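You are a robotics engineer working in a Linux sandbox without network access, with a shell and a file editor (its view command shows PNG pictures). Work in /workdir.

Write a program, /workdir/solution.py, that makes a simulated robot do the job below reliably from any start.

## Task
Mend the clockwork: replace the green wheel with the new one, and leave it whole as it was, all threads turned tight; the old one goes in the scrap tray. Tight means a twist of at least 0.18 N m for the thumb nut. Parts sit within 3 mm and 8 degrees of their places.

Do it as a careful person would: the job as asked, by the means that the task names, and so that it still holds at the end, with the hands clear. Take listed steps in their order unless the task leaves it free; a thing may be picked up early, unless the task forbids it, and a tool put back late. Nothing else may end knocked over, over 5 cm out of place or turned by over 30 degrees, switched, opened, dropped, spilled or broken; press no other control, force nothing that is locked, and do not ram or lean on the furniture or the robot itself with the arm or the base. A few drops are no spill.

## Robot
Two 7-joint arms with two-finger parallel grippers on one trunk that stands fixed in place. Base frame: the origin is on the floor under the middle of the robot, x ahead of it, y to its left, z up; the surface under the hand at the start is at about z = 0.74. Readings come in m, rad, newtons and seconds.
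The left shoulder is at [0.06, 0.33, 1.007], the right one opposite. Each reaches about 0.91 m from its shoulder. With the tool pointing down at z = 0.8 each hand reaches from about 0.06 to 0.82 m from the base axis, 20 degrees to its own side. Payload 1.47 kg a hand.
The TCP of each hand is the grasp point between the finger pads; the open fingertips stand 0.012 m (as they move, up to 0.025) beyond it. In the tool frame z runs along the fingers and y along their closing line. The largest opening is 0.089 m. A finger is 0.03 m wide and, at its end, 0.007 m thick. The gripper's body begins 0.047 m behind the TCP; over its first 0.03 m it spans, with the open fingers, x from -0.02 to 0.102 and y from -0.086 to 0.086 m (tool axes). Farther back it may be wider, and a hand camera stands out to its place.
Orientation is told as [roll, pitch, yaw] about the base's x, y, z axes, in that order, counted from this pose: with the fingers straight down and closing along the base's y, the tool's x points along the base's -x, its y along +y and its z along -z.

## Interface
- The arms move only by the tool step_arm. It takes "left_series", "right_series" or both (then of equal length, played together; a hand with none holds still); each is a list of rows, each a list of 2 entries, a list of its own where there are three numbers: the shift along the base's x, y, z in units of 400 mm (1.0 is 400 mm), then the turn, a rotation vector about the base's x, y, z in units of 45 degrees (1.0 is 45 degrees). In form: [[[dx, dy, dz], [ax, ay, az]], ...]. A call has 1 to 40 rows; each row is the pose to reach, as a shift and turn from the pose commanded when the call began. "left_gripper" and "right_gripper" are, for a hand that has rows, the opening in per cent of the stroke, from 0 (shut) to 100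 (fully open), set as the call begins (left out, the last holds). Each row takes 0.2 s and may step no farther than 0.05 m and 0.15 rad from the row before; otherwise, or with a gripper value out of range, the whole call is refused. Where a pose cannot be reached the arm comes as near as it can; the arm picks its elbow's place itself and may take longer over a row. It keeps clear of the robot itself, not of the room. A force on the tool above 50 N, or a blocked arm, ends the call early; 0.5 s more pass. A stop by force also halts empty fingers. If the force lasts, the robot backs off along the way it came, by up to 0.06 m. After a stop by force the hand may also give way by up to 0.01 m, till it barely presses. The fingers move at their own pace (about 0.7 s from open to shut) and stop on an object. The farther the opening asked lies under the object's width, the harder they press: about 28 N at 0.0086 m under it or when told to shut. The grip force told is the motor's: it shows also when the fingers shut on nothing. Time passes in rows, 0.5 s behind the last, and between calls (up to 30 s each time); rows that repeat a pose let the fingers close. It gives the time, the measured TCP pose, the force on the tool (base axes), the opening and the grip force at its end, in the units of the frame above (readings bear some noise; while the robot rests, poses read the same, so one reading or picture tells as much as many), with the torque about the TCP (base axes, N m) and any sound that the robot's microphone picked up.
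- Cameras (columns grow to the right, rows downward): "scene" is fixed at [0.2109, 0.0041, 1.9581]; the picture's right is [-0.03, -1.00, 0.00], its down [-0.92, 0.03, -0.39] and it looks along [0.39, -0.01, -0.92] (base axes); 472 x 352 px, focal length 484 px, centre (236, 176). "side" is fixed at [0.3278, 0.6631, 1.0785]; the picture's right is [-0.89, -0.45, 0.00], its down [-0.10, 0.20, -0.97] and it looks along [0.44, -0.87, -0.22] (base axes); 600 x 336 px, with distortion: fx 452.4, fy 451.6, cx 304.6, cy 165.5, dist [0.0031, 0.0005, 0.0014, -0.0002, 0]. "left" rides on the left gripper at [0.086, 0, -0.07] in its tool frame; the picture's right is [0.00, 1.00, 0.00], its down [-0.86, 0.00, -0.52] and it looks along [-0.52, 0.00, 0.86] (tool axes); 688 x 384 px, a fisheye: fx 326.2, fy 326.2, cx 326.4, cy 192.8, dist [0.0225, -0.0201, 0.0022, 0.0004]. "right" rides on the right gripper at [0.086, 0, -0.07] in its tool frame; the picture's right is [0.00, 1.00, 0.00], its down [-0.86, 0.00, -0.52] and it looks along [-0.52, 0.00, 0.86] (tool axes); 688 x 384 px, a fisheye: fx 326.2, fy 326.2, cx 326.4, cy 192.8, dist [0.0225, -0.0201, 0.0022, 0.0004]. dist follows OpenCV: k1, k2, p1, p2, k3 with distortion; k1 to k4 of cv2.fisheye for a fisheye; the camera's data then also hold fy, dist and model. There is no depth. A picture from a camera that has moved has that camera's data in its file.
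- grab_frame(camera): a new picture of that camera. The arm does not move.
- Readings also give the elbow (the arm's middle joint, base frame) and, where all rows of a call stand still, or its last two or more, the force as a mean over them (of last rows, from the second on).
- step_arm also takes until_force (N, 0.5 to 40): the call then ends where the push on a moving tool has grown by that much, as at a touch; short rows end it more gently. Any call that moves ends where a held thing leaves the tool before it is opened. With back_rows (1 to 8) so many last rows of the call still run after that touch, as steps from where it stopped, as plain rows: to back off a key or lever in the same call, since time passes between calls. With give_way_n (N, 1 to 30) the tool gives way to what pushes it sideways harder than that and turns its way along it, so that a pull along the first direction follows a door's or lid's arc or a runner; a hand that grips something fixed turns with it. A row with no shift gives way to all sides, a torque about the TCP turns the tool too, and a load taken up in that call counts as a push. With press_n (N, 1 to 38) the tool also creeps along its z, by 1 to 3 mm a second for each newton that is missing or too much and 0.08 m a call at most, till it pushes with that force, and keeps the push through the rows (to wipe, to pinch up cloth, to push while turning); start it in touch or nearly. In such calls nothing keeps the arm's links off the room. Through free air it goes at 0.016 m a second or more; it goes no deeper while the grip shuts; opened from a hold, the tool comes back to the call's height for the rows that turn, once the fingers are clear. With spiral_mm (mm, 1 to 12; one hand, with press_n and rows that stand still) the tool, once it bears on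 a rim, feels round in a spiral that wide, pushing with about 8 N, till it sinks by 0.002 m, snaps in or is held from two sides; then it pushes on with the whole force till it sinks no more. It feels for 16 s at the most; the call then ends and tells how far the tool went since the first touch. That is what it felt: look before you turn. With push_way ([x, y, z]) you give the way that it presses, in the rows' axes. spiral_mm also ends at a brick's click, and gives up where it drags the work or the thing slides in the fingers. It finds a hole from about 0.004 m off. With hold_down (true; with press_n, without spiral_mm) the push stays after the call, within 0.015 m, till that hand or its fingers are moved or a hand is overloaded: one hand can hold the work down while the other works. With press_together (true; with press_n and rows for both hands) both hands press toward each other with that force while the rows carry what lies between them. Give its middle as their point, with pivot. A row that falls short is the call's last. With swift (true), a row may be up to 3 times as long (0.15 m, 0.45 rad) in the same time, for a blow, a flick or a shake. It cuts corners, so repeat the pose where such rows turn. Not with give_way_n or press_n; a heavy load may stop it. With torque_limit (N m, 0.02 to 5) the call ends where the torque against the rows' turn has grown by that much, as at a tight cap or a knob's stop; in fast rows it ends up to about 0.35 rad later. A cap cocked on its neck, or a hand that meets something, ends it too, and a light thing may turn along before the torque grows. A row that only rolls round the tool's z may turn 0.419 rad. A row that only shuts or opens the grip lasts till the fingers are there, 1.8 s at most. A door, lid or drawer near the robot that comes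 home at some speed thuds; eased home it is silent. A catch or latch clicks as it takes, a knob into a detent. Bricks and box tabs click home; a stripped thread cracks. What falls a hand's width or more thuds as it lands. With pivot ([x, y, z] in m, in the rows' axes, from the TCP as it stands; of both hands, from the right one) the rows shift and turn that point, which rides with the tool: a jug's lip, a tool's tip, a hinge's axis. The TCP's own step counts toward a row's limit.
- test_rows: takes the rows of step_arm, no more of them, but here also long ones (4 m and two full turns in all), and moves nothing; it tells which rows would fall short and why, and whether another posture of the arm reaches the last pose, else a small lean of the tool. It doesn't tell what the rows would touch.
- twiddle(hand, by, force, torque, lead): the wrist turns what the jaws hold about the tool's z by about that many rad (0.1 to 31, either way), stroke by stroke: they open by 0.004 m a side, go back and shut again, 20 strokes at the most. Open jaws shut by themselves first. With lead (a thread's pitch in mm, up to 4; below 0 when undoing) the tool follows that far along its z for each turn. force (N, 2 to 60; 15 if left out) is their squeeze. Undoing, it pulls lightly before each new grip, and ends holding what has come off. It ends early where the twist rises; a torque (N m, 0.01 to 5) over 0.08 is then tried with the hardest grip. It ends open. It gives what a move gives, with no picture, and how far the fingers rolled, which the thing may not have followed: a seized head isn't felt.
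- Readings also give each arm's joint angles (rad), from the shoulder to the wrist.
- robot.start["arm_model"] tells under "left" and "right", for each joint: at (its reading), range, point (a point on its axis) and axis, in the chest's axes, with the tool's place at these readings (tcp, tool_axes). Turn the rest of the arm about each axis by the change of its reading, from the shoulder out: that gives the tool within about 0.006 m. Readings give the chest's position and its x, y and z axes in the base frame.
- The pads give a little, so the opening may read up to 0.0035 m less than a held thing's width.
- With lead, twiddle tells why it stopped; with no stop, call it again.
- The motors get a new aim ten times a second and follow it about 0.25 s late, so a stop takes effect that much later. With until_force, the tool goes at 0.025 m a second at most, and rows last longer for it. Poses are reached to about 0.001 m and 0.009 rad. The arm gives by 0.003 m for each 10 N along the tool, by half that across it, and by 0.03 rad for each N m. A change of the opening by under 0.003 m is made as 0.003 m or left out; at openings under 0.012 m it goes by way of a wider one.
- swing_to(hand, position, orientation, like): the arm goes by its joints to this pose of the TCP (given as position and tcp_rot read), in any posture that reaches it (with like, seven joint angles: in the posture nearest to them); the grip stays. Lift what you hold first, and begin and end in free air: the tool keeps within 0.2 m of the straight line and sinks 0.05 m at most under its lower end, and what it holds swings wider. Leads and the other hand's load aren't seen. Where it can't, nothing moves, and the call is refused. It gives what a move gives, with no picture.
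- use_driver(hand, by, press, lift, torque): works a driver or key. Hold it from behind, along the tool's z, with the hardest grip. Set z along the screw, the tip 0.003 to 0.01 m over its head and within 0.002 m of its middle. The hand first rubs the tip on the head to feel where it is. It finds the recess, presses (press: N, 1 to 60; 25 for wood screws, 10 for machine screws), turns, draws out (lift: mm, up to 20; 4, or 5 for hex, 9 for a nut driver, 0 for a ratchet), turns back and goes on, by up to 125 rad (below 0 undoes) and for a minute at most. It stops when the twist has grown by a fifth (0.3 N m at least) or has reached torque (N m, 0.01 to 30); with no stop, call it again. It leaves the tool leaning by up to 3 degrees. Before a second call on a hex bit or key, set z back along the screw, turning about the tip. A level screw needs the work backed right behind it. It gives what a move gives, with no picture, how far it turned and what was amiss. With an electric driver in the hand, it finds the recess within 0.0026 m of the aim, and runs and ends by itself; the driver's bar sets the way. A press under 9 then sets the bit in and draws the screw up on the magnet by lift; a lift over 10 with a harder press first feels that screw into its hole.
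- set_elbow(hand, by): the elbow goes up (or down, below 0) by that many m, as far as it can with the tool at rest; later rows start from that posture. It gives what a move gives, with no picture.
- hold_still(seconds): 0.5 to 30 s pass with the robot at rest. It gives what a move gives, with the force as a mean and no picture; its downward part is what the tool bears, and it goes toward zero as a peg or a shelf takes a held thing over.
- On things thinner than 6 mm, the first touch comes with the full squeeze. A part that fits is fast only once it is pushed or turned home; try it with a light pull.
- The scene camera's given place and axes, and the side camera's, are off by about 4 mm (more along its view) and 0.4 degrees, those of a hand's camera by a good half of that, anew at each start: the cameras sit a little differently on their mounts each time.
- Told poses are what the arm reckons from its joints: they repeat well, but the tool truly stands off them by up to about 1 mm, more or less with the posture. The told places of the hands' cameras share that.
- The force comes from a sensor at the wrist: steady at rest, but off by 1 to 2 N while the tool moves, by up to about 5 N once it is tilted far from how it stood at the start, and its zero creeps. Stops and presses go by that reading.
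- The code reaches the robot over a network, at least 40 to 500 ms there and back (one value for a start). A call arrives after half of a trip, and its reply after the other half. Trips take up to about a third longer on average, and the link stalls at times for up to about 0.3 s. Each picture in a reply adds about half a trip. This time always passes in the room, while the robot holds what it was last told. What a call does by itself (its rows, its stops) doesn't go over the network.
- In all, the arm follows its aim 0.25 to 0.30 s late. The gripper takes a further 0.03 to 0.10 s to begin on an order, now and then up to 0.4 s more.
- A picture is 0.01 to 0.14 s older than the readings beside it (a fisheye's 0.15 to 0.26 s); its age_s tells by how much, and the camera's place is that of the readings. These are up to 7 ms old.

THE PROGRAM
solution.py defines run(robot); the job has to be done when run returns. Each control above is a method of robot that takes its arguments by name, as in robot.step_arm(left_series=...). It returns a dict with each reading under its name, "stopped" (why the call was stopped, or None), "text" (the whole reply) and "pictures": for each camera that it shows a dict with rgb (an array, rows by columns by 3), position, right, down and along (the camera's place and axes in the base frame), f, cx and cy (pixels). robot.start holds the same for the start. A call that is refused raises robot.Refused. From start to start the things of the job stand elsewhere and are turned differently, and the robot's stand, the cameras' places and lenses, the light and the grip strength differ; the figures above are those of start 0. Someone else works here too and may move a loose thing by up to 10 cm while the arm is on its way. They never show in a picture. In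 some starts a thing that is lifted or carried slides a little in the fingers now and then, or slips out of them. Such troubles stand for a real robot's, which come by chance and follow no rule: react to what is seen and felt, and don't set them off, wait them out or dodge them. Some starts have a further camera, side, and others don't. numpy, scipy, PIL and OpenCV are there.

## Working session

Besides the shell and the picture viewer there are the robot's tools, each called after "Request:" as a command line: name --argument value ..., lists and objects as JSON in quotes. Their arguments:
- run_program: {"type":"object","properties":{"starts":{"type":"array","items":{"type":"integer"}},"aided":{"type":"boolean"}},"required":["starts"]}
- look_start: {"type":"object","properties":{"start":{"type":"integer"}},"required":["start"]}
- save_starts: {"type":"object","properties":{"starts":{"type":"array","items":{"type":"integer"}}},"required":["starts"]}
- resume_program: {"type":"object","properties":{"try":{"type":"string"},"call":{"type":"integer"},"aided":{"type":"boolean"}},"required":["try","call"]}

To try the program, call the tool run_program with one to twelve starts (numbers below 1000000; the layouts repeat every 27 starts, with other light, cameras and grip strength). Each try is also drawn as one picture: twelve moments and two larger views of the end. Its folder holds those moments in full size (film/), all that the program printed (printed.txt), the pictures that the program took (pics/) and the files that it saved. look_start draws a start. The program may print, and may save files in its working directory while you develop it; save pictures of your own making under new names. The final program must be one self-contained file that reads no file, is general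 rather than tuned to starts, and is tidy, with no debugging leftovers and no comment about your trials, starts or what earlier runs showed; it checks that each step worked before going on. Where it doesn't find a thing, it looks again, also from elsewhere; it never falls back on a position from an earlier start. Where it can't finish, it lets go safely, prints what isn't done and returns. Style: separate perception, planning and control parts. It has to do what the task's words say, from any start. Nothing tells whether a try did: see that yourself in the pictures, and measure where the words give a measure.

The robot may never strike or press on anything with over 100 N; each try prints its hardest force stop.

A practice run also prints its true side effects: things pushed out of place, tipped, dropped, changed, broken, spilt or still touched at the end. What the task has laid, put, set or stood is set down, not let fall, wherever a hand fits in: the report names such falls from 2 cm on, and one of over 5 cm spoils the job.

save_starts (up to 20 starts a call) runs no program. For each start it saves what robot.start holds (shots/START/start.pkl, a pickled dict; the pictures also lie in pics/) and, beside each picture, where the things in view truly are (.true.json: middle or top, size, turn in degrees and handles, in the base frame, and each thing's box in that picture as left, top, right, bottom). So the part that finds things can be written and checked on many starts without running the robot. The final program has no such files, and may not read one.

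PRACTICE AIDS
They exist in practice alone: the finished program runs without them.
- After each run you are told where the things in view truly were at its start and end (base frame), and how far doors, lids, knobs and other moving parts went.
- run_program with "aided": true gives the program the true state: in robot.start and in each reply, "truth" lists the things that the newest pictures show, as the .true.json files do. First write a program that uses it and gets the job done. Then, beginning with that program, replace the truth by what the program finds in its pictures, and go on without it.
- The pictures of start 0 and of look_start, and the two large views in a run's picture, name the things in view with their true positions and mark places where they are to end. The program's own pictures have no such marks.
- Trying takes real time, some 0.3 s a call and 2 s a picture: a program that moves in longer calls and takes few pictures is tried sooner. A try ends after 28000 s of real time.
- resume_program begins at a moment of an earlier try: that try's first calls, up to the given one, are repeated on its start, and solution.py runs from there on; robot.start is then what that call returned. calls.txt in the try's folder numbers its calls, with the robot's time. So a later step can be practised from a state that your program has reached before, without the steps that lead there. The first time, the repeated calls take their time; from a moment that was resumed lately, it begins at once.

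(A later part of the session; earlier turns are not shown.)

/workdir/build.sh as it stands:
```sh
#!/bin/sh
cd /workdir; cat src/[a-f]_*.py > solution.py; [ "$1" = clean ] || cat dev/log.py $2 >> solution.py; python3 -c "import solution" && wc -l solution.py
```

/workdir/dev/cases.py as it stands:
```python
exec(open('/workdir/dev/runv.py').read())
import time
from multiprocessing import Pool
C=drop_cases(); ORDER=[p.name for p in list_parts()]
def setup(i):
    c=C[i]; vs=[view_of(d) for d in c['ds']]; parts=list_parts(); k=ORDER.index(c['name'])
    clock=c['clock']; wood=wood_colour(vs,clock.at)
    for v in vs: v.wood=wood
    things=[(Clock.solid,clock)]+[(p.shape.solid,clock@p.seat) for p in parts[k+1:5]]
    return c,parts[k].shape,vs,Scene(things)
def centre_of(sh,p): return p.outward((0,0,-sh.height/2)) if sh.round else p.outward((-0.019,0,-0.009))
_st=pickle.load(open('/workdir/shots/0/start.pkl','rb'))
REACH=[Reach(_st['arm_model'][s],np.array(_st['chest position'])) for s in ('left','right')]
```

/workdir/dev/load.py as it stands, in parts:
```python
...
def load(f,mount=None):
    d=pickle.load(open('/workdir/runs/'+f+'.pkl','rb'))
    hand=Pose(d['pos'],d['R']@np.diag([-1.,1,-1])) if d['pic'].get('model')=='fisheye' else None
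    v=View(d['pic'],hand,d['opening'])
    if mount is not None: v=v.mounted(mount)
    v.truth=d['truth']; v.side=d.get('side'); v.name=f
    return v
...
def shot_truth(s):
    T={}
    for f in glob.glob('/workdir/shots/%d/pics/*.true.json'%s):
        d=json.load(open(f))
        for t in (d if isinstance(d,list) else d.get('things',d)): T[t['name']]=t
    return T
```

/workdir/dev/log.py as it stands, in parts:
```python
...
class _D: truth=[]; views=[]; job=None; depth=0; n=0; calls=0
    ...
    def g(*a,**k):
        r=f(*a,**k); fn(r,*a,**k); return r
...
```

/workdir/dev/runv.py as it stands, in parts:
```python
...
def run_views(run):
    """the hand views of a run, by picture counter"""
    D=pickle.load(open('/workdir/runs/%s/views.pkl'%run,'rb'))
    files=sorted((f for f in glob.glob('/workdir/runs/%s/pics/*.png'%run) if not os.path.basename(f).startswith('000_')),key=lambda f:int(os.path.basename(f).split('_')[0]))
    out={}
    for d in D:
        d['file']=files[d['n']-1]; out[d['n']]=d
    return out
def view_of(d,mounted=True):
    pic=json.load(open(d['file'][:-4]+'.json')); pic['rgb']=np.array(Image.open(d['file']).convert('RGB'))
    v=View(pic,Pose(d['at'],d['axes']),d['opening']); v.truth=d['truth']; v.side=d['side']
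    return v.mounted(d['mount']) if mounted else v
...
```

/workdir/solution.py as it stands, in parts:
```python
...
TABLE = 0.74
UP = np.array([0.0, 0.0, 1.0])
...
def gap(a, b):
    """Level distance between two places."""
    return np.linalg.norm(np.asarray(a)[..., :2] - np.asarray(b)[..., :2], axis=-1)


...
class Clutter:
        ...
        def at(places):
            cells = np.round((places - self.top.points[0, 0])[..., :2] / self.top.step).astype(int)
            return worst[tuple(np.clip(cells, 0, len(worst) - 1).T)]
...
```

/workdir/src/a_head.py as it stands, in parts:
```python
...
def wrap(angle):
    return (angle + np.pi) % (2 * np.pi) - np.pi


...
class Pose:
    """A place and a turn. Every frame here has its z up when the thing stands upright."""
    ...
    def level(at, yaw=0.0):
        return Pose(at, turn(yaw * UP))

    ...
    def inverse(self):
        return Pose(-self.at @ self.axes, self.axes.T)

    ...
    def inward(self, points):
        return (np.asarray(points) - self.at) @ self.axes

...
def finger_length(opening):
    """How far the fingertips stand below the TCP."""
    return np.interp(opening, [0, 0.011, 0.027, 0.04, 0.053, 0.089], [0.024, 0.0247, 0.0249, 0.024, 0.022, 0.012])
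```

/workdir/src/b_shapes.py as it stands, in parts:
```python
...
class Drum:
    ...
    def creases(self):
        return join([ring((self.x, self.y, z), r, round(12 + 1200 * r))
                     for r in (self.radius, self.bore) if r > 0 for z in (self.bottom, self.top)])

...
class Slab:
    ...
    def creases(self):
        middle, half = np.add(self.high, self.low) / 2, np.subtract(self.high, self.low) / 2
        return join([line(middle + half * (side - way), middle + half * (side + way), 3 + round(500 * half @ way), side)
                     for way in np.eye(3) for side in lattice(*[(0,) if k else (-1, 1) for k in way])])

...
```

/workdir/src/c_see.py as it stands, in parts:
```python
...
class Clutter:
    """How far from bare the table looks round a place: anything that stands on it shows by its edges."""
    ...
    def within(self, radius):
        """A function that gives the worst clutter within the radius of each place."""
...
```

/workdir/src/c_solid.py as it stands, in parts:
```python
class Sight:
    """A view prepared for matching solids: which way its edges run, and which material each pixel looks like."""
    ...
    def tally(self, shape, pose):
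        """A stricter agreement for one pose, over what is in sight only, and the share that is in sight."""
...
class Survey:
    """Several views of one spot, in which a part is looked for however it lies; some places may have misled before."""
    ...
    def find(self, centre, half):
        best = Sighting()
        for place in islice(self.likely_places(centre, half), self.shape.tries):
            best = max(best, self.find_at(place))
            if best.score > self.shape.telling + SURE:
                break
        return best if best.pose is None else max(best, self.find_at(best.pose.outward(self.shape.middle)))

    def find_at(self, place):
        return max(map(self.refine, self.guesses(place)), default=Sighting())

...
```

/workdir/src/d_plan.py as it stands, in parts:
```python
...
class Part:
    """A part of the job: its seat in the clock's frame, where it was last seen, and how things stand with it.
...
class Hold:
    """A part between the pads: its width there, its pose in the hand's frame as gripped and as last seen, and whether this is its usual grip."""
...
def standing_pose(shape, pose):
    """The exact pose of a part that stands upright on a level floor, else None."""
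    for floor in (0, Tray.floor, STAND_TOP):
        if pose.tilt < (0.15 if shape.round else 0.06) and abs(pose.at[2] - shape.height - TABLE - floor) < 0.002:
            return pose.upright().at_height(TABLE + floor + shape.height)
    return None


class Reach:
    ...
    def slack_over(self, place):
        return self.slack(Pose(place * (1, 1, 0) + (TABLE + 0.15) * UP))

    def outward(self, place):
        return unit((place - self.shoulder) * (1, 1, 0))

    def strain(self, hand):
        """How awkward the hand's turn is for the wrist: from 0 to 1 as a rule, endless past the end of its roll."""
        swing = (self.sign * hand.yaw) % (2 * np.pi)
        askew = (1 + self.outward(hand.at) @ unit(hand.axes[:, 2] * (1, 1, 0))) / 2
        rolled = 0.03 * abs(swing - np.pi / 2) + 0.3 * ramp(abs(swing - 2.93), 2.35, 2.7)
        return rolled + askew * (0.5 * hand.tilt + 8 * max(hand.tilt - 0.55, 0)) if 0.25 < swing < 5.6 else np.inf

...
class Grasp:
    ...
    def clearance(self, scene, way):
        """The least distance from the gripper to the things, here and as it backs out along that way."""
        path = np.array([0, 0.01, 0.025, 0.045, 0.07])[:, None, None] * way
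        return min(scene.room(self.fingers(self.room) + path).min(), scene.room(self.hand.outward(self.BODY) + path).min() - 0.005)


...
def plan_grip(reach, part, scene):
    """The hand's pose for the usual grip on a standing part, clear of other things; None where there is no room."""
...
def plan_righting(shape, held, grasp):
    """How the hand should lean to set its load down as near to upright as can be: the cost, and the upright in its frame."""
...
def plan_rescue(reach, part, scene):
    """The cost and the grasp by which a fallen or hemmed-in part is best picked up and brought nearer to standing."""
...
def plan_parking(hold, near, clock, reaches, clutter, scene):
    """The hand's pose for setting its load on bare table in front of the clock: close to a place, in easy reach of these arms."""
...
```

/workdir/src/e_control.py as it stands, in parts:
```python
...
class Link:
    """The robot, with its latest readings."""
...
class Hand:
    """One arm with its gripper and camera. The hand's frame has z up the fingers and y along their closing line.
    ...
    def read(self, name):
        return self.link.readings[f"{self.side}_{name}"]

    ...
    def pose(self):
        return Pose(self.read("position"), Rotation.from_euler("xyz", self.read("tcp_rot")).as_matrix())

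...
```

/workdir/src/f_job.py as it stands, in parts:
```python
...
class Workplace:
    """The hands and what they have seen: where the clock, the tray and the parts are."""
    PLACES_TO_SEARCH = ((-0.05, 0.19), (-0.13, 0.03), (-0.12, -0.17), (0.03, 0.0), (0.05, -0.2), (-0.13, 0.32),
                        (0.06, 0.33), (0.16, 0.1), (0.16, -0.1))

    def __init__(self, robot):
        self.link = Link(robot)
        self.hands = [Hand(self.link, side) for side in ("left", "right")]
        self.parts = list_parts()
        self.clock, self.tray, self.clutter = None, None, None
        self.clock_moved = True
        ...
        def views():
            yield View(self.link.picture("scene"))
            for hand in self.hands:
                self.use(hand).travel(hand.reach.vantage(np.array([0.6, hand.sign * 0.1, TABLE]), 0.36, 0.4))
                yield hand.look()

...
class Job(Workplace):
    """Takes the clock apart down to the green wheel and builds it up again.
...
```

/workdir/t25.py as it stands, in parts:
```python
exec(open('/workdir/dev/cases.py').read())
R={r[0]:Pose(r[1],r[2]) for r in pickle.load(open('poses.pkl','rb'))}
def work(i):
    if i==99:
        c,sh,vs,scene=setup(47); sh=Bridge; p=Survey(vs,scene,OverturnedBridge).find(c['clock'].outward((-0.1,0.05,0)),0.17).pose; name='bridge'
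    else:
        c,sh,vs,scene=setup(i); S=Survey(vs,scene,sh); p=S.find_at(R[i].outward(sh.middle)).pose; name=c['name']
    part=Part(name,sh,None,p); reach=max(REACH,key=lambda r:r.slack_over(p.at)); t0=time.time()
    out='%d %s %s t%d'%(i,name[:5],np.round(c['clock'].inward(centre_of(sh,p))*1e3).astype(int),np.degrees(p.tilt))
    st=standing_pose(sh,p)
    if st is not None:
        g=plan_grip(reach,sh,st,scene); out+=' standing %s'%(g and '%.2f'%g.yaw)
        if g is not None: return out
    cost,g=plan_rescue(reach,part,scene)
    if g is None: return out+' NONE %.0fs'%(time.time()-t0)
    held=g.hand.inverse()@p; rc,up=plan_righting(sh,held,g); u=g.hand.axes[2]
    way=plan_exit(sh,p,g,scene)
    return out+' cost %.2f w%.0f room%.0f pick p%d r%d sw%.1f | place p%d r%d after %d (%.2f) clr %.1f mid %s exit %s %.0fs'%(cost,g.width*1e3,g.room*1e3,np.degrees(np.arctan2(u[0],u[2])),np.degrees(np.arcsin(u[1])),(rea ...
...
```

```bash
cd /workdir && wc -l src/* && grep -n "SURE" src/*.py && grep -n "class Hold\|def distrust\|def plan_scrapping\|def find_part" src/*.py && python3 - <<'EOF'
exec(open('/workdir/dev/load.py').read())
for s in range(15,27):
    T=shot_truth(s); g=T.get('green wheel') or T.get('clock bridge')
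    if not g: print(s,'none'); continue
    c=g['centre']; P=Pose.level([c[0],c[1],0.74],0)
    n=T.get('new wheel'); st=T.get('wheel stand')
    print(s,c[:2],'new',n and np.round(P.inward(n['centre'])*1e3),n and n['foot_top_z'],'stand',st and np.round(P.inward(st['centre'])*1e3)[:2])
EOF
```

```text
  122 src/a_head.py
  289 src/b_shapes.py
  263 src/c_see.py
  149 src/c_solid.py
  283 src/d_plan.py
  193 src/e_control.py
  480 src/f_job.py
 1779 total
src/c_see.py:3:SURE = 0.1  # by how much a score has to pass a shape's telling one for a search to end at once
src/c_solid.py:81:            if best.score > self.shape.telling + SURE:
src/c_solid.py:136:    if best.score < shape.telling + SURE:
src/c_solid.py:138:    if best.score < shape.telling + SURE and shape is Bridge:
src/f_job.py:123:            if best.score > shape.telling + SURE:
src/c_solid.py:132:def find_part(views, scene, shape, seat, centre, misleading):
src/d_plan.py:25:    def distrust(self, hand):
src/d_plan.py:32:class Hold:
src/d_plan.py:268:def plan_scrapping(reach, tray, hold):
15 [0.655, 0.105] new [-53. 176.  20.] [0.74, 0.781] stand [ 41. 170.]
16 [0.605, 0.055] new [ 76. 254.  32.] [0.752, 0.793] stand None
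17 [0.655, -0.045] new [-111.   62.   20.] [0.74, 0.781] stand [ 15. 210.]
18 [0.555, 0.105] new [-45. 308.  20.] [0.74, 0.781] stand [ 15. 210.]
19 [0.605, 0.155] new [-112.   84.   20.] [0.74, 0.781] stand [ 15. 210.]
20 [0.655, 0.055] new [-20. 285.  20.] [0.74, 0.781] stand [ 15. 210.]
21 [0.655, -0.045] new [-51. 257.  20.] [0.74, 0.781] stand [ 35. 226.]
22 [0.655, 0.005] new [ -3. 210.  32.] [0.752, 0.793] stand None
23 [0.605, 0.005] new [-62. 195.  32.] [0.752, 0.793] stand [-117.  188.]
24 [0.605, 0.105] new [ 89. 194.  20.] [0.74, 0.781] stand [ 19. 259.]
25 [0.655, 0.005] new [-110.  236.   20.] [0.74, 0.781] stand [ 15. 210.]
26 [0.555, 0.155] new [-32. 229.  32.] [0.752, 0.793] stand [ 35. 257.]
```

```bash
cd /workdir && sed -i 's/PLACES_TO_SEARCH = ((-0.05, 0.19),/PLACES_TO_SEARCH = ((-0.03, 0.2),/' src/f_job.py && cat > dev/log.py <<'EOF'


# ---- development logging
import pickle as _pk, time as _time
np.set_printoptions(precision=2, suppress=True, linewidth=200)
class _D: truth=[]; views=[]; job=None; depth=0; n=0; calls=0; aim=Pose(); err=(0,0)
def _t(): return _D.job.link.readings.get('t',0)
def _log(*a): print('%6.1f #%d'%(_t(),_D.calls),*a)
_pic=Link.picture
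def _picture(self,camera):
    r=self.robot.grab_frame(camera=camera); _D.truth=r.get('truth') or []; _D.n+=1; _D.calls+=1
    return r['pictures'][camera]
Link.picture=_picture
_call=Link.call
def _call2(self,control,**a):
    _D.calls+=1; s=_call(self,control,**a)
    ex={k:v for k,v in self.readings.items() if 'sound' in k or 'heard' in k or 'microphone' in k}
    if ex: _log('   SOUND',ex)
    if s and 'as much as was asked' not in s and 'torque grew' not in s: _log('   stop:',control,s[:160])
    return s
Link.call=_call2
_look=Hand.look
_P=lambda p:p and (p.at,p.axes)
def _look2(self):
    v=_look(self); j=_D.job
    _D.views.append(dict(n=_D.n,t=_t(),side=self.side,at=v.hand.at,axes=v.hand.axes,opening=v.opening,mount=self.mount,wood=self.wood,truth=_D.truth,load=self.hold and self.hold.part.name,held=self.hold and _P(self.hold.pose),clock=_P(self.clock),tray=_P(j.tray),parts=[(p.name,_P(p.pose),p.seated,p.lost,p.standing) for p in j.parts]))
    _pk.dump(_D.views,open('views.pkl','wb')); return v
Hand.look=_look2
_N={'left thumb nut':'thumb nut','right thumb nut':'thumb nut','bridge':'clock bridge'}
def _true(name,at):
    ts=[t for t in _D.truth if t['name']==_N.get(name,name)]
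    if not ts: return ''
    t=min(ts,key=lambda t:gap(t['centre'],at)); return 'T%s y%d tilt%d'%(t['centre'],t['yaw'],t['tilt'])
def _wrap(owner,name,fn):
    f=getattr(owner,name) if owner else globals()[name]
    def g(*a,**k):
        t0=_time.process_time(); r=f(*a,**k); _D.dt=_time.process_time()-t0; fn(r,*a,**k); return r
    setattr(owner,name,g) if owner else globals().__setitem__(name,g)
_rv=lambda p:Rotation.from_matrix(p.axes).as_rotvec()*1e3
_mid=lambda sh,p:p.outward((0,0,-sh.height/2)) if sh.round else p.outward((-0.019,0,-0.009))
_lean=lambda h:'p%d r%d y%d'%(np.degrees(np.arctan2(h.axes[2,0],h.axes[2,2])),np.degrees(np.arcsin(h.axes[2,1])),np.degrees(h.yaw))
for _n in ('calibrate','refit_clock'): _wrap(None,_n,lambda r,*a:_log('  calib',r.pose.at*1e3,'%.4f q%.2f'%(r.pose.yaw,r.support),r.mount*1e3))
_wrap(None,'fit_clock',lambda r,v,g:_log('  v%d clock'%_D.n,(r.pose.at-g.at)*1e3,'%.1f q%.2f n%d'%(1e3*wrap(r.pose.yaw-g.yaw),r.support,r.count)))
def _held(v,j,h):
    o=h.hold; d=o.gripped.inverse()@o.pose; p=h.pose@o.pose
    _log('  v%d held'%_D.n,o.pose.at*1e3,'d',d.at*1e3,_rv(d),'tilt%d q%.2f n%d'%(np.degrees(p.tilt),_D.fit.support,_D.fit.count),_mid(o.part.shape,p)*1e3,_true(o.part.name,p.at))
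_wrap(Workplace,'check_load',_held)
def _found(r,views,scene,shape,seat,centre,mis):
    n=[p.name for p in _D.job.parts if p.shape is shape][0]
    _log('  v%d find'%_D.n,n,'round',centre[:2]*1e3,'score %.2f'%r.score,r.pose and _mid(shape,r.pose)*1e3,r.pose and 'tilt%d'%np.degrees(r.pose.tilt),_true(n,r.pose.at if r.pose else centre),'%.0fs'%_D.dt)
_wrap(None,'find_part',_found)
_wrap(Workplace,'locate',lambda r,j,p:_log('  located',p.name,'seated' if p.seated else 'standing' if p.standing else 'fallen'))
def _still(r,v,scene,shape,seen,exp):
    n=[p.name for p in _D.job.parts if p.shape is shape][0]
    _log('  v%d confirm'%_D.n,r,'agree %.2f share %.2f'%Sight(v,scene).tally(shape,seen),(seen.at-exp.at)*1e3,_true(n,exp.at))
_wrap(None,'still_there',_still)
_wrap(None,'find_tray',lambda r,*a:_log('  v%d tray'%_D.n,r and r.at*1e3,_true('scrap tray',(0,0))))
def _resc(r,reach,part,scene):
    c,g=r
    if g is None: return _log('  plan',int(reach.sign),'none %.0fs'%_D.dt)
    held=g.hand.inverse()@part.pose; rc,up=plan_righting(part.shape,held,g)
    _log('  plan',int(reach.sign),'cost %.2f w%.0f room%.0f'%(c,g.width*1e3,g.room*1e3),_lean(g.hand),'after %d'%np.degrees(np.arccos(min(up@held.axes[:,2],1))),'mid',(held.outward(part.shape.middle)+finger_length(g.width)*UP)*1e3,'%.0fs'%_D.dt)
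_wrap(None,'plan_rescue',_resc)
_fe=fit_edges
def _fe2(*a):
    r=_D.fit=_fe(*a); _D.best=max(getattr(_D,'best',0),r.support); return r
fit_edges=_fe2
_rp=rise_on_pin
def rise_on_pin(*a):
    _D.best=0; r=_rp(*a); _log('  v%d rise'%_D.n,r and '%.2f'%(r*1e3),'q%.2f'%_D.best); return r
_wrap(None,'plan_parking',lambda r,hold,near,clock,reaches,cl,sc:r and _log('  spot',r.at*1e3,_lean(r),'part tilt %d'%np.degrees((r@hold.pose).tilt),'clutter %.3f'%cl.within(hold.part.shape.radius+0.018)((r@hold.pose).outward(hold.part.shape.outline)).max(),'%.0fs'%_D.dt))
def _settle(r,h,t): _D.err=(h.pose.at-t.at)*1e3,_rv(Pose((0,0,0),h.pose.axes@t.axes.T)); _D.aim=t
_wrap(Hand,'settle',_settle)
_fl=Hand.feel
def _feel(h,shift,force,stride=0.004):
    to=h.pose.at+shift; r=_fl(h,shift,force,stride)
    if r or stride<0.002: _log('  feel',h.side[0],'to %.1f got %.1f'%(to[2]*1e3,h.pose.at[2]*1e3),r,'xy err',(h.pose.at-_D.aim.at)[:2]*1e3 if gap(h.pose.at,_D.aim.at)<0.005 else '','F',h.read('wrist_force'),'M',h.read('moment'))
    return r
Hand.feel=_feel
_wrap(Job,'unscrew',lambda r,j,h,p,ri:_log('  off at',h.pose.at*1e3))
_wrap(Hand,'close_on',lambda r,h,p,*a:_log('  grip',h.side,p.name,h.pose.at*1e3,'op',h.read('opening'),'gf',h.read('gripper_force'),'F',h.read('wrist_force'),'j',h.read('joint angles') if h.pose.tilt>0.1 else ''))
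_tt=Hand.twist_tight
def _tt2(h,q):
    z=h.pose.at[2]; r=_tt(h,q); _log('  twist',r,'z %.1f'%(z*1e3),h.link.readings['text'][:0],{k:v for k,v in h.link.readings.items() if 'torque' in k or 'twist' in k or 'roll' in k or 'stroke' in k}); return r
Hand.twist_tight=_tt2
_att=Job.attempt
def _att2(j,label,step,*args):
    _D.job=j
    if not label.startswith(('clear','empty')): _log('==',label)
    return _att(j,label,step,*args)
Job.attempt=_att2
_run=run
def run(robot):
    _run(robot)
    print(' '*2500+'.')
EOF
./build.sh && cat > t26.py <<'EOF'
exec(open('/workdir/dev/cases.py').read())
R={r[0]:Pose(r[1],r[2]) for r in pickle.load(open('poses.pkl','rb'))}
def lean(h): return 'p%d r%d'%(np.degrees(np.arctan2(h.axes[2,0],h.axes[2,2])),np.degrees(np.arcsin(h.axes[2,1])))
def work(i):
    if i==99:
        c,sh,vs,scene=setup(47); sh=Bridge; p=Survey(vs,scene,OverturnedBridge).find(c['clock'].outward((-0.1,0.05,0)),0.17).pose; name='bridge'
    else:
        c,sh,vs,scene=setup(i); S=Survey(vs,scene,sh); p=S.find_at(R[i].outward(sh.middle)).pose; name=c['name']
    V=run_views(c['run']); clutter=Clutter(view_of(V[min(n for n in V if V[n]['at'][2]>0.98)]),c['clock'].outward((-0.14,0,0)))
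    part=Part(name,sh,None,p); reach=max(REACH,key=lambda r:r.slack_over(p.at)); t0=time.time()
    out='%d %s %s t%d'%(i,name[:5],np.round(c['clock'].inward(centre_of(sh,p))*1e3).astype(int),np.degrees(p.tilt))
    st=standing_pose(sh,p)
    if st is not None:
        part.pose=st; g=plan_grip(reach,part,scene); out+=' standing %s'%(g and '%.2f'%g.yaw)
        if g is not None: return out
    plans=[(*plan_rescue(r,part,scene),r) for r in REACH]
    cost,g,r=min(plans,key=lambda p:p[0]+0.3*(p[2] is not reach))
    if g is None: return out+' NONE %.0fs'%(time.time()-t0)
    held=g.hand.inverse()@p; t1=time.time()
    goal=plan_parking(Hold(part,g.width,held,held,False),g.hand,c['clock'],[r],clutter,scene)
    return out+' %s cost %.2f w%.0f rm%.0f pick %s sw%.1f mid %s clr %.1f| place %s sw%.1f after %d at %s strain %.2f low %.1f %.0f+%.0fs'%('near' if r is reach else 'FAR',cost,g.width*1e3,g.room*1e3,lean(g.hand),(r.sign*g.hand.yaw)%(2*np.pi),np.round((held.outward(sh.middle)+finger_length(g.width)*UP)*1e3).astype(int),1e3*g.clearance(scene,g.hand.axes[:,2]),lean(goal),(r.sign*goal.yaw)%(2*np.pi),np.degrees((goal@held).tilt),np.round(c['clock'].inward(centre_of(sh,goal@held))*1e3).astype(int)[:2],r.strain(goal),1e3*((goal@held).outward(sh.solid.creases.at)[:,2].min()-TABLE),t1-t0,time.time()-t1)
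with Pool(2) as P:
    for s in P.imap(work,[int(a) for a in sys.argv[1:]] or sorted([i for i in R if i not in (52,53)],key=lambda i:C[i]['name'].replace('left','right'))+[99]): print(s,flush=True)
EOF
time python3 t26.py
```

```text
1874 solution.py
12 bridg [-131    6    9] t0 standing 1.75
24 bridg [-39  -7  35] t103 near cost 1.47 w22 rm6 pick p-24 r0 sw3.3 mid [-10   0   2] clr 3.8| place p29 r0 sw0.4 after 49 at [-122  -76] strain 0.28 low -0.0 1+1s
30 bridg [-125   24   10] t0 standing 1.49
41 bridg [-99 -21  10] t0 standing 1.92
3 green [-140  -16   19] t46 near cost 0.18 w51 rm6 pick p-31 r0 sw3.4 mid [0 0 8] clr 63.6| place p14 r0 sw3.4 after 0 at [-150  -15] strain 0.16 low -0.0 4+0s
8 green [-134  -18   19] t48 near cost 0.15 w51 rm6 pick p-31 r2 sw2.8 mid [0 0 8] clr 55.6| place p16 r0 sw0.7 after 0 at [-140  -15] strain 0.08 low -0.0 4+0s
14 green [-33   9  47] t0 near cost 0.01 w14 rm6 pick p0 r0 sw1.3 mid [ 0  0 -7] clr 4.1| place p0 r0 sw1.3 after 0 at [-120   15] strain 0.01 low -0.0 10+0s
26 green [ -86 -115   21] t133 near cost 1.87 w14 rm6 pick p24 r5 sw1.3 mid [-16   0   2] clr 12.9| place p-54 r0 sw2.6 after 54 at [-121 -121] strain 0.04 low 4.5 4+0s
32 green [-113    6   21] t36 near cost 0.08 w51 rm6 pick p-31 r0 sw2.9 mid [0 0 8] clr 35.5| place p4 r0 sw1.6 after 0 at [-120   15] strain 0.03 low -0.0 6+0s
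43 green [-86  43  20] t139 near cost 1.88 w14 rm6 pick p31 r3 sw5.1 mid [-16   0   3] clr 10.6| place p-54 r0 sw2.5 after 52 at [-121   46] strain 0.04 low 5.6 4+0s
48 green [-31  15  47] t0 near cost 0.01 w14 rm6 pick p0 r0 sw2.0 mid [ 0  0 -7] clr 4.5| place p0 r0 sw2.0 after 0 at [-120   15] strain 0.01 low -0.0 13+0s
4 new w [-15 265  20] t48 near cost 0.30 w51 rm6 pick p0 r2 sw3.5 mid [0 0 8] clr 89.8| place p-48 r0 sw3.2 after 0 at [-120  240] strain 0.05 low -0.0 3+0s
9 new w [-199  138   21] t139 near cost 1.97 w14 rm6 pick p-32 r2 sw2.5 mid [16  0  3] clr 118.0| place p29 r0 sw0.7 after 77 at [-151  134] strain 0.11 low 0.0 5+0s
15 new w [-52 126  19] t47 near cost 0.13 w14 rm6 pick p-31 r-2 sw2.9 mid [-4  0 -6] clr 6.1| place p15 r0 sw0.8 after 0 at [-110  150] strain 0.06 low -0.0 3+0s
27 new w [-205   65   19] t47 near cost 0.25 w14 rm6 pick p0 r1 sw2.2 mid [11  0 -2] clr 83.1| place p-47 r0 sw2.5 after 0 at [-150   60] strain 0.04 low -0.0 4+0s
44 new w [140 122  19] t46 near cost 0.14 w14 rm6 pick p-31 r3 sw2.8 mid [-4  0 -7] clr 4.6| place p14 r0 sw1.5 after 0 at [-110  150] strain 0.08 low -0.0 2+0s
55 new w [-93 -39  19] t46 near cost 0.21 w51 rm6 pick p24 r1 sw0.6 mid [0 0 8] clr 6.0| place p-22 r0 sw1.9 after 0 at [-120  -45] strain 0.03 low -0.0 4+0s
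0 left  [-102   76   13] t90 near cost 0.71 w26 rm6 pick p-24 r1 sw2.8 mid [2 0 4] clr 26.8| place p29 r0 sw0.7 after 36 at [-111   74] strain 0.09 low -0.0 1+0s
1 right [  -7 -121   12] t90 near cost 1.98 w15 rm6 pick p-15 r0 sw2.1 mid [-12   2   3] clr 2.7| place p0 r39 sw1.0 after 50 at [-101 -136] strain 0.02 low 3.2 2+0s
5 left  [-70  65   8] t178 near cost 4.09 w26 rm6 pick p0 r0 sw0.3 mid [12  0  3] clr 4.4| place p-54 r-24 sw2.2 after 120 at [-112   61] strain 0.02 low 0.4 5+0s
6 right [-69  64   8] t178 FAR cost 4.13 w26 rm6 pick p0 r0 sw0.3 mid [12  0  3] clr 4.7| place p-54 r-24 sw2.9 after 120 at [-111   59] strain 0.04 low 0.4 4+0s
10 left  [-68  52   8] t179 near cost 4.56 w26 rm6 pick p0 r0 sw0.3 mid [12  0  3] clr 2.1| place p-55 r23 sw3.2 after 122 at [-112   46] strain 0.05 low 0.4 4+0s
11 right [-106  -86   14] t90 near cost 0.65 w26 rm6 pick p-8 r1 sw3.1 mid [-2  0  8] clr 12.5| place p29 r0 sw0.7 after 52 at [-111  -89] strain 0.12 low 0.0 2+0s
16 left  [-26 192  13] t89 near cost 0.69 w26 rm6 pick p-24 r0 sw3.1 mid [2 0 4] clr 29.8| place p29 r0 sw0.7 after 35 at [-101  194] strain 0.10 low -0.0 1+0s
22 left  [-61 136   8] t179 near cost 3.31 w26 rm6 pick p31 r0 sw5.1 mid [-9  0  0] clr 18.2| place p-45 r0 sw2.8 after 103 at [-102  136] strain 0.04 low 3.9 3+0s
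23 right [ -33 -128    8] t179 near cost 3.43 w26 rm6 pick p24 r0 sw4.8 mid [-5  0  0] clr 2.5| place p-54 r0 sw2.7 after 100 at [-102 -136] strain 0.04 low 3.1 4+0s
28 left  [-74  13   8] t179 near cost 3.86 w26 rm6 pick p16 r0 sw0.4 mid [3 0 0] clr 1.8| place p-54 r-8 sw2.2 after 108 at [-111    1] strain 0.03 low 0.0 5+0s
29 right [-75  12   8] t179 near cost 3.95 w26 rm6 pick p15 r0 sw0.4 mid [3 0 0] clr 1.7| place p-54 r-8 sw2.2 after 109 at [-111    1] strain 0.03 low 0.0 6+0s
33 left  [-157   76    9] t178 near cost 3.00 w26 rm6 pick p24 r0 sw0.7 mid [-5  0  0] clr 69.5| place p-50 r0 sw2.8 after 104 at [-152   76] strain 0.04 low 2.0 4+0s
34 right [-157   75   11] t175 near cost 2.65 w26 rm6 pick p15 r0 sw4.9 mid [-1  0  3] clr 50.6| place p-54 r0 sw2.8 after 104 at [-152   76] strain 0.04 low 1.0 4+0s
39 left  [-26  67  40] t138 near cost 3.23 w26 rm6 pick p0 r12 sw2.8 mid [-14   0   3] clr 3.5| place p-35 r0 sw2.8 after 104 at [-112   76] strain 0.04 low 5.4 6+0s
40 right [-89 -71   8] t179 near cost 3.23 w26 rm6 pick p31 r0 sw5.2 mid [-9  0  0] clr 3.8| place p-45 r0 sw2.6 after 102 at [-112  -76] strain 0.03 low 4.1 3+0s
45 left  [-70  83   8] t178 near cost 4.08 w26 rm6 pick p0 r0 sw0.3 mid [12  0  3] clr 4.5| place p-55 r23 sw2.9 after 120 at [-111   46] strain 0.04 low 0.4 5+0s
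46 right [-87 -72   8] t1 standing -0.35
2 steel [-196 -121   16] t55 near cost 0.48 w45 rm6 pick p-32 r4 sw2.0 mid [4 0 8] clr 106.6| place p23 r0 sw0.7 after 0 at [-150 -135] strain 0.12 low -0.0 3+0s
7 steel [-21 -53  47] t0 near cost 0.29 w45 rm6 pick p0 r0 sw1.7 mid [0 0 8] clr 6.4| place p0 r0 sw1.7 after 0 at [-120  -60] strain 0.00 low -0.0 12+0s
13 steel [-122  -37   26] t0 standing 1.57
25 steel [ -8 -50  43] t60 near cost 0.60 w45 rm6 pick p-31 r0 sw1.2 mid [0 0 8] clr 5.1| place p28 r0 sw0.6 after 0 at [-120  -75] strain 0.10 low -0.0 4+0s
31 steel [-19 -52  43] t58 near cost 0.89 w14 rm6 pick p-24 r-3 sw0.9 mid [-13   0   1] clr 3.8| place p29 r0 sw0.7 after 4 at [-121  -75] strain 0.12 low 0.0 5+0s
42 steel [-104  -25   18] t49 near cost 0.64 w45 rm6 pick p-8 r-1 sw3.3 mid [0 0 8] clr 12.4| place p-54 r0 sw2.5 after 2 at [-120  -30] strain 0.03 low -0.0 4+0s
47 steel [-219 -123   16] t54 near cost 0.55 w45 rm6 pick p0 r0 sw2.4 mid [0 0 8] clr 81.0| place p-54 r0 sw2.7 after 0 at [-150 -120] strain 0.03 low -0.0 4+0s
99 bridg [-155   52    8] t172 near cost 2.76 w20 rm6 pick p0 r-2 sw3.1 mid [23  0  1] clr 31.8| place p-20 r39 sw4.4 after 138 at [-132  -30] strain 0.54 low -0.0 1+0s
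real	2m10.800s
user	4m0.765s
sys	0m2.037s
```

```bash
cd /workdir && cat > dev/slips.py <<'EOF'

# ---- development: let loads fall on purpose
_gl=Hand.glide
class _S: rng=None; hold=None; at=1e9; n=0; P=0.4; MAX=5
def _glide(h,shift=(0,0,0),rotvec=(0,0,0),stride=0.04,sweep=0.14,rest=0,opening=None,**o):
    if _S.rng is None: _S.rng=np.random.default_rng(int(h.link.robot.start['pictures']['scene']['rgb'].astype(int).sum())%100000)
    if h.hold is not None and h.hold is not _S.hold:
        _S.hold=h.hold; _S.at=_t()+_S.rng.uniform(0.5,7) if h.hold.regular and _S.n<_S.MAX and _S.rng.random()<_S.P else 1e9
    if h.hold is not None and _t()+1.5>_S.at and np.linalg.norm(shift)>0.01:
        _S.at=1e9; _S.n+=1; hold,h.hold=h.hold,None; f=_S.rng.uniform(0.2,0.9)
        if not _gl(h,f*np.array(shift),f*np.array(rotvec),stride,sweep,**o):
            _log('INJECT',hold.part.name,h.pose.at*1e3)
            _gl(h,(1-f)*np.array(shift),(1-f)*np.array(rotvec),stride,sweep,2,hold.width+0.02,**o)
            h.hold=hold
            return _gl(h,opening=0)
        h.hold=hold; return 'touch'
    return _gl(h,shift,rotvec,stride,sweep,rest,opening,**o)
Hand.glide=_glide
EOF
./build.sh
```

```text
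1874 solution.py
```

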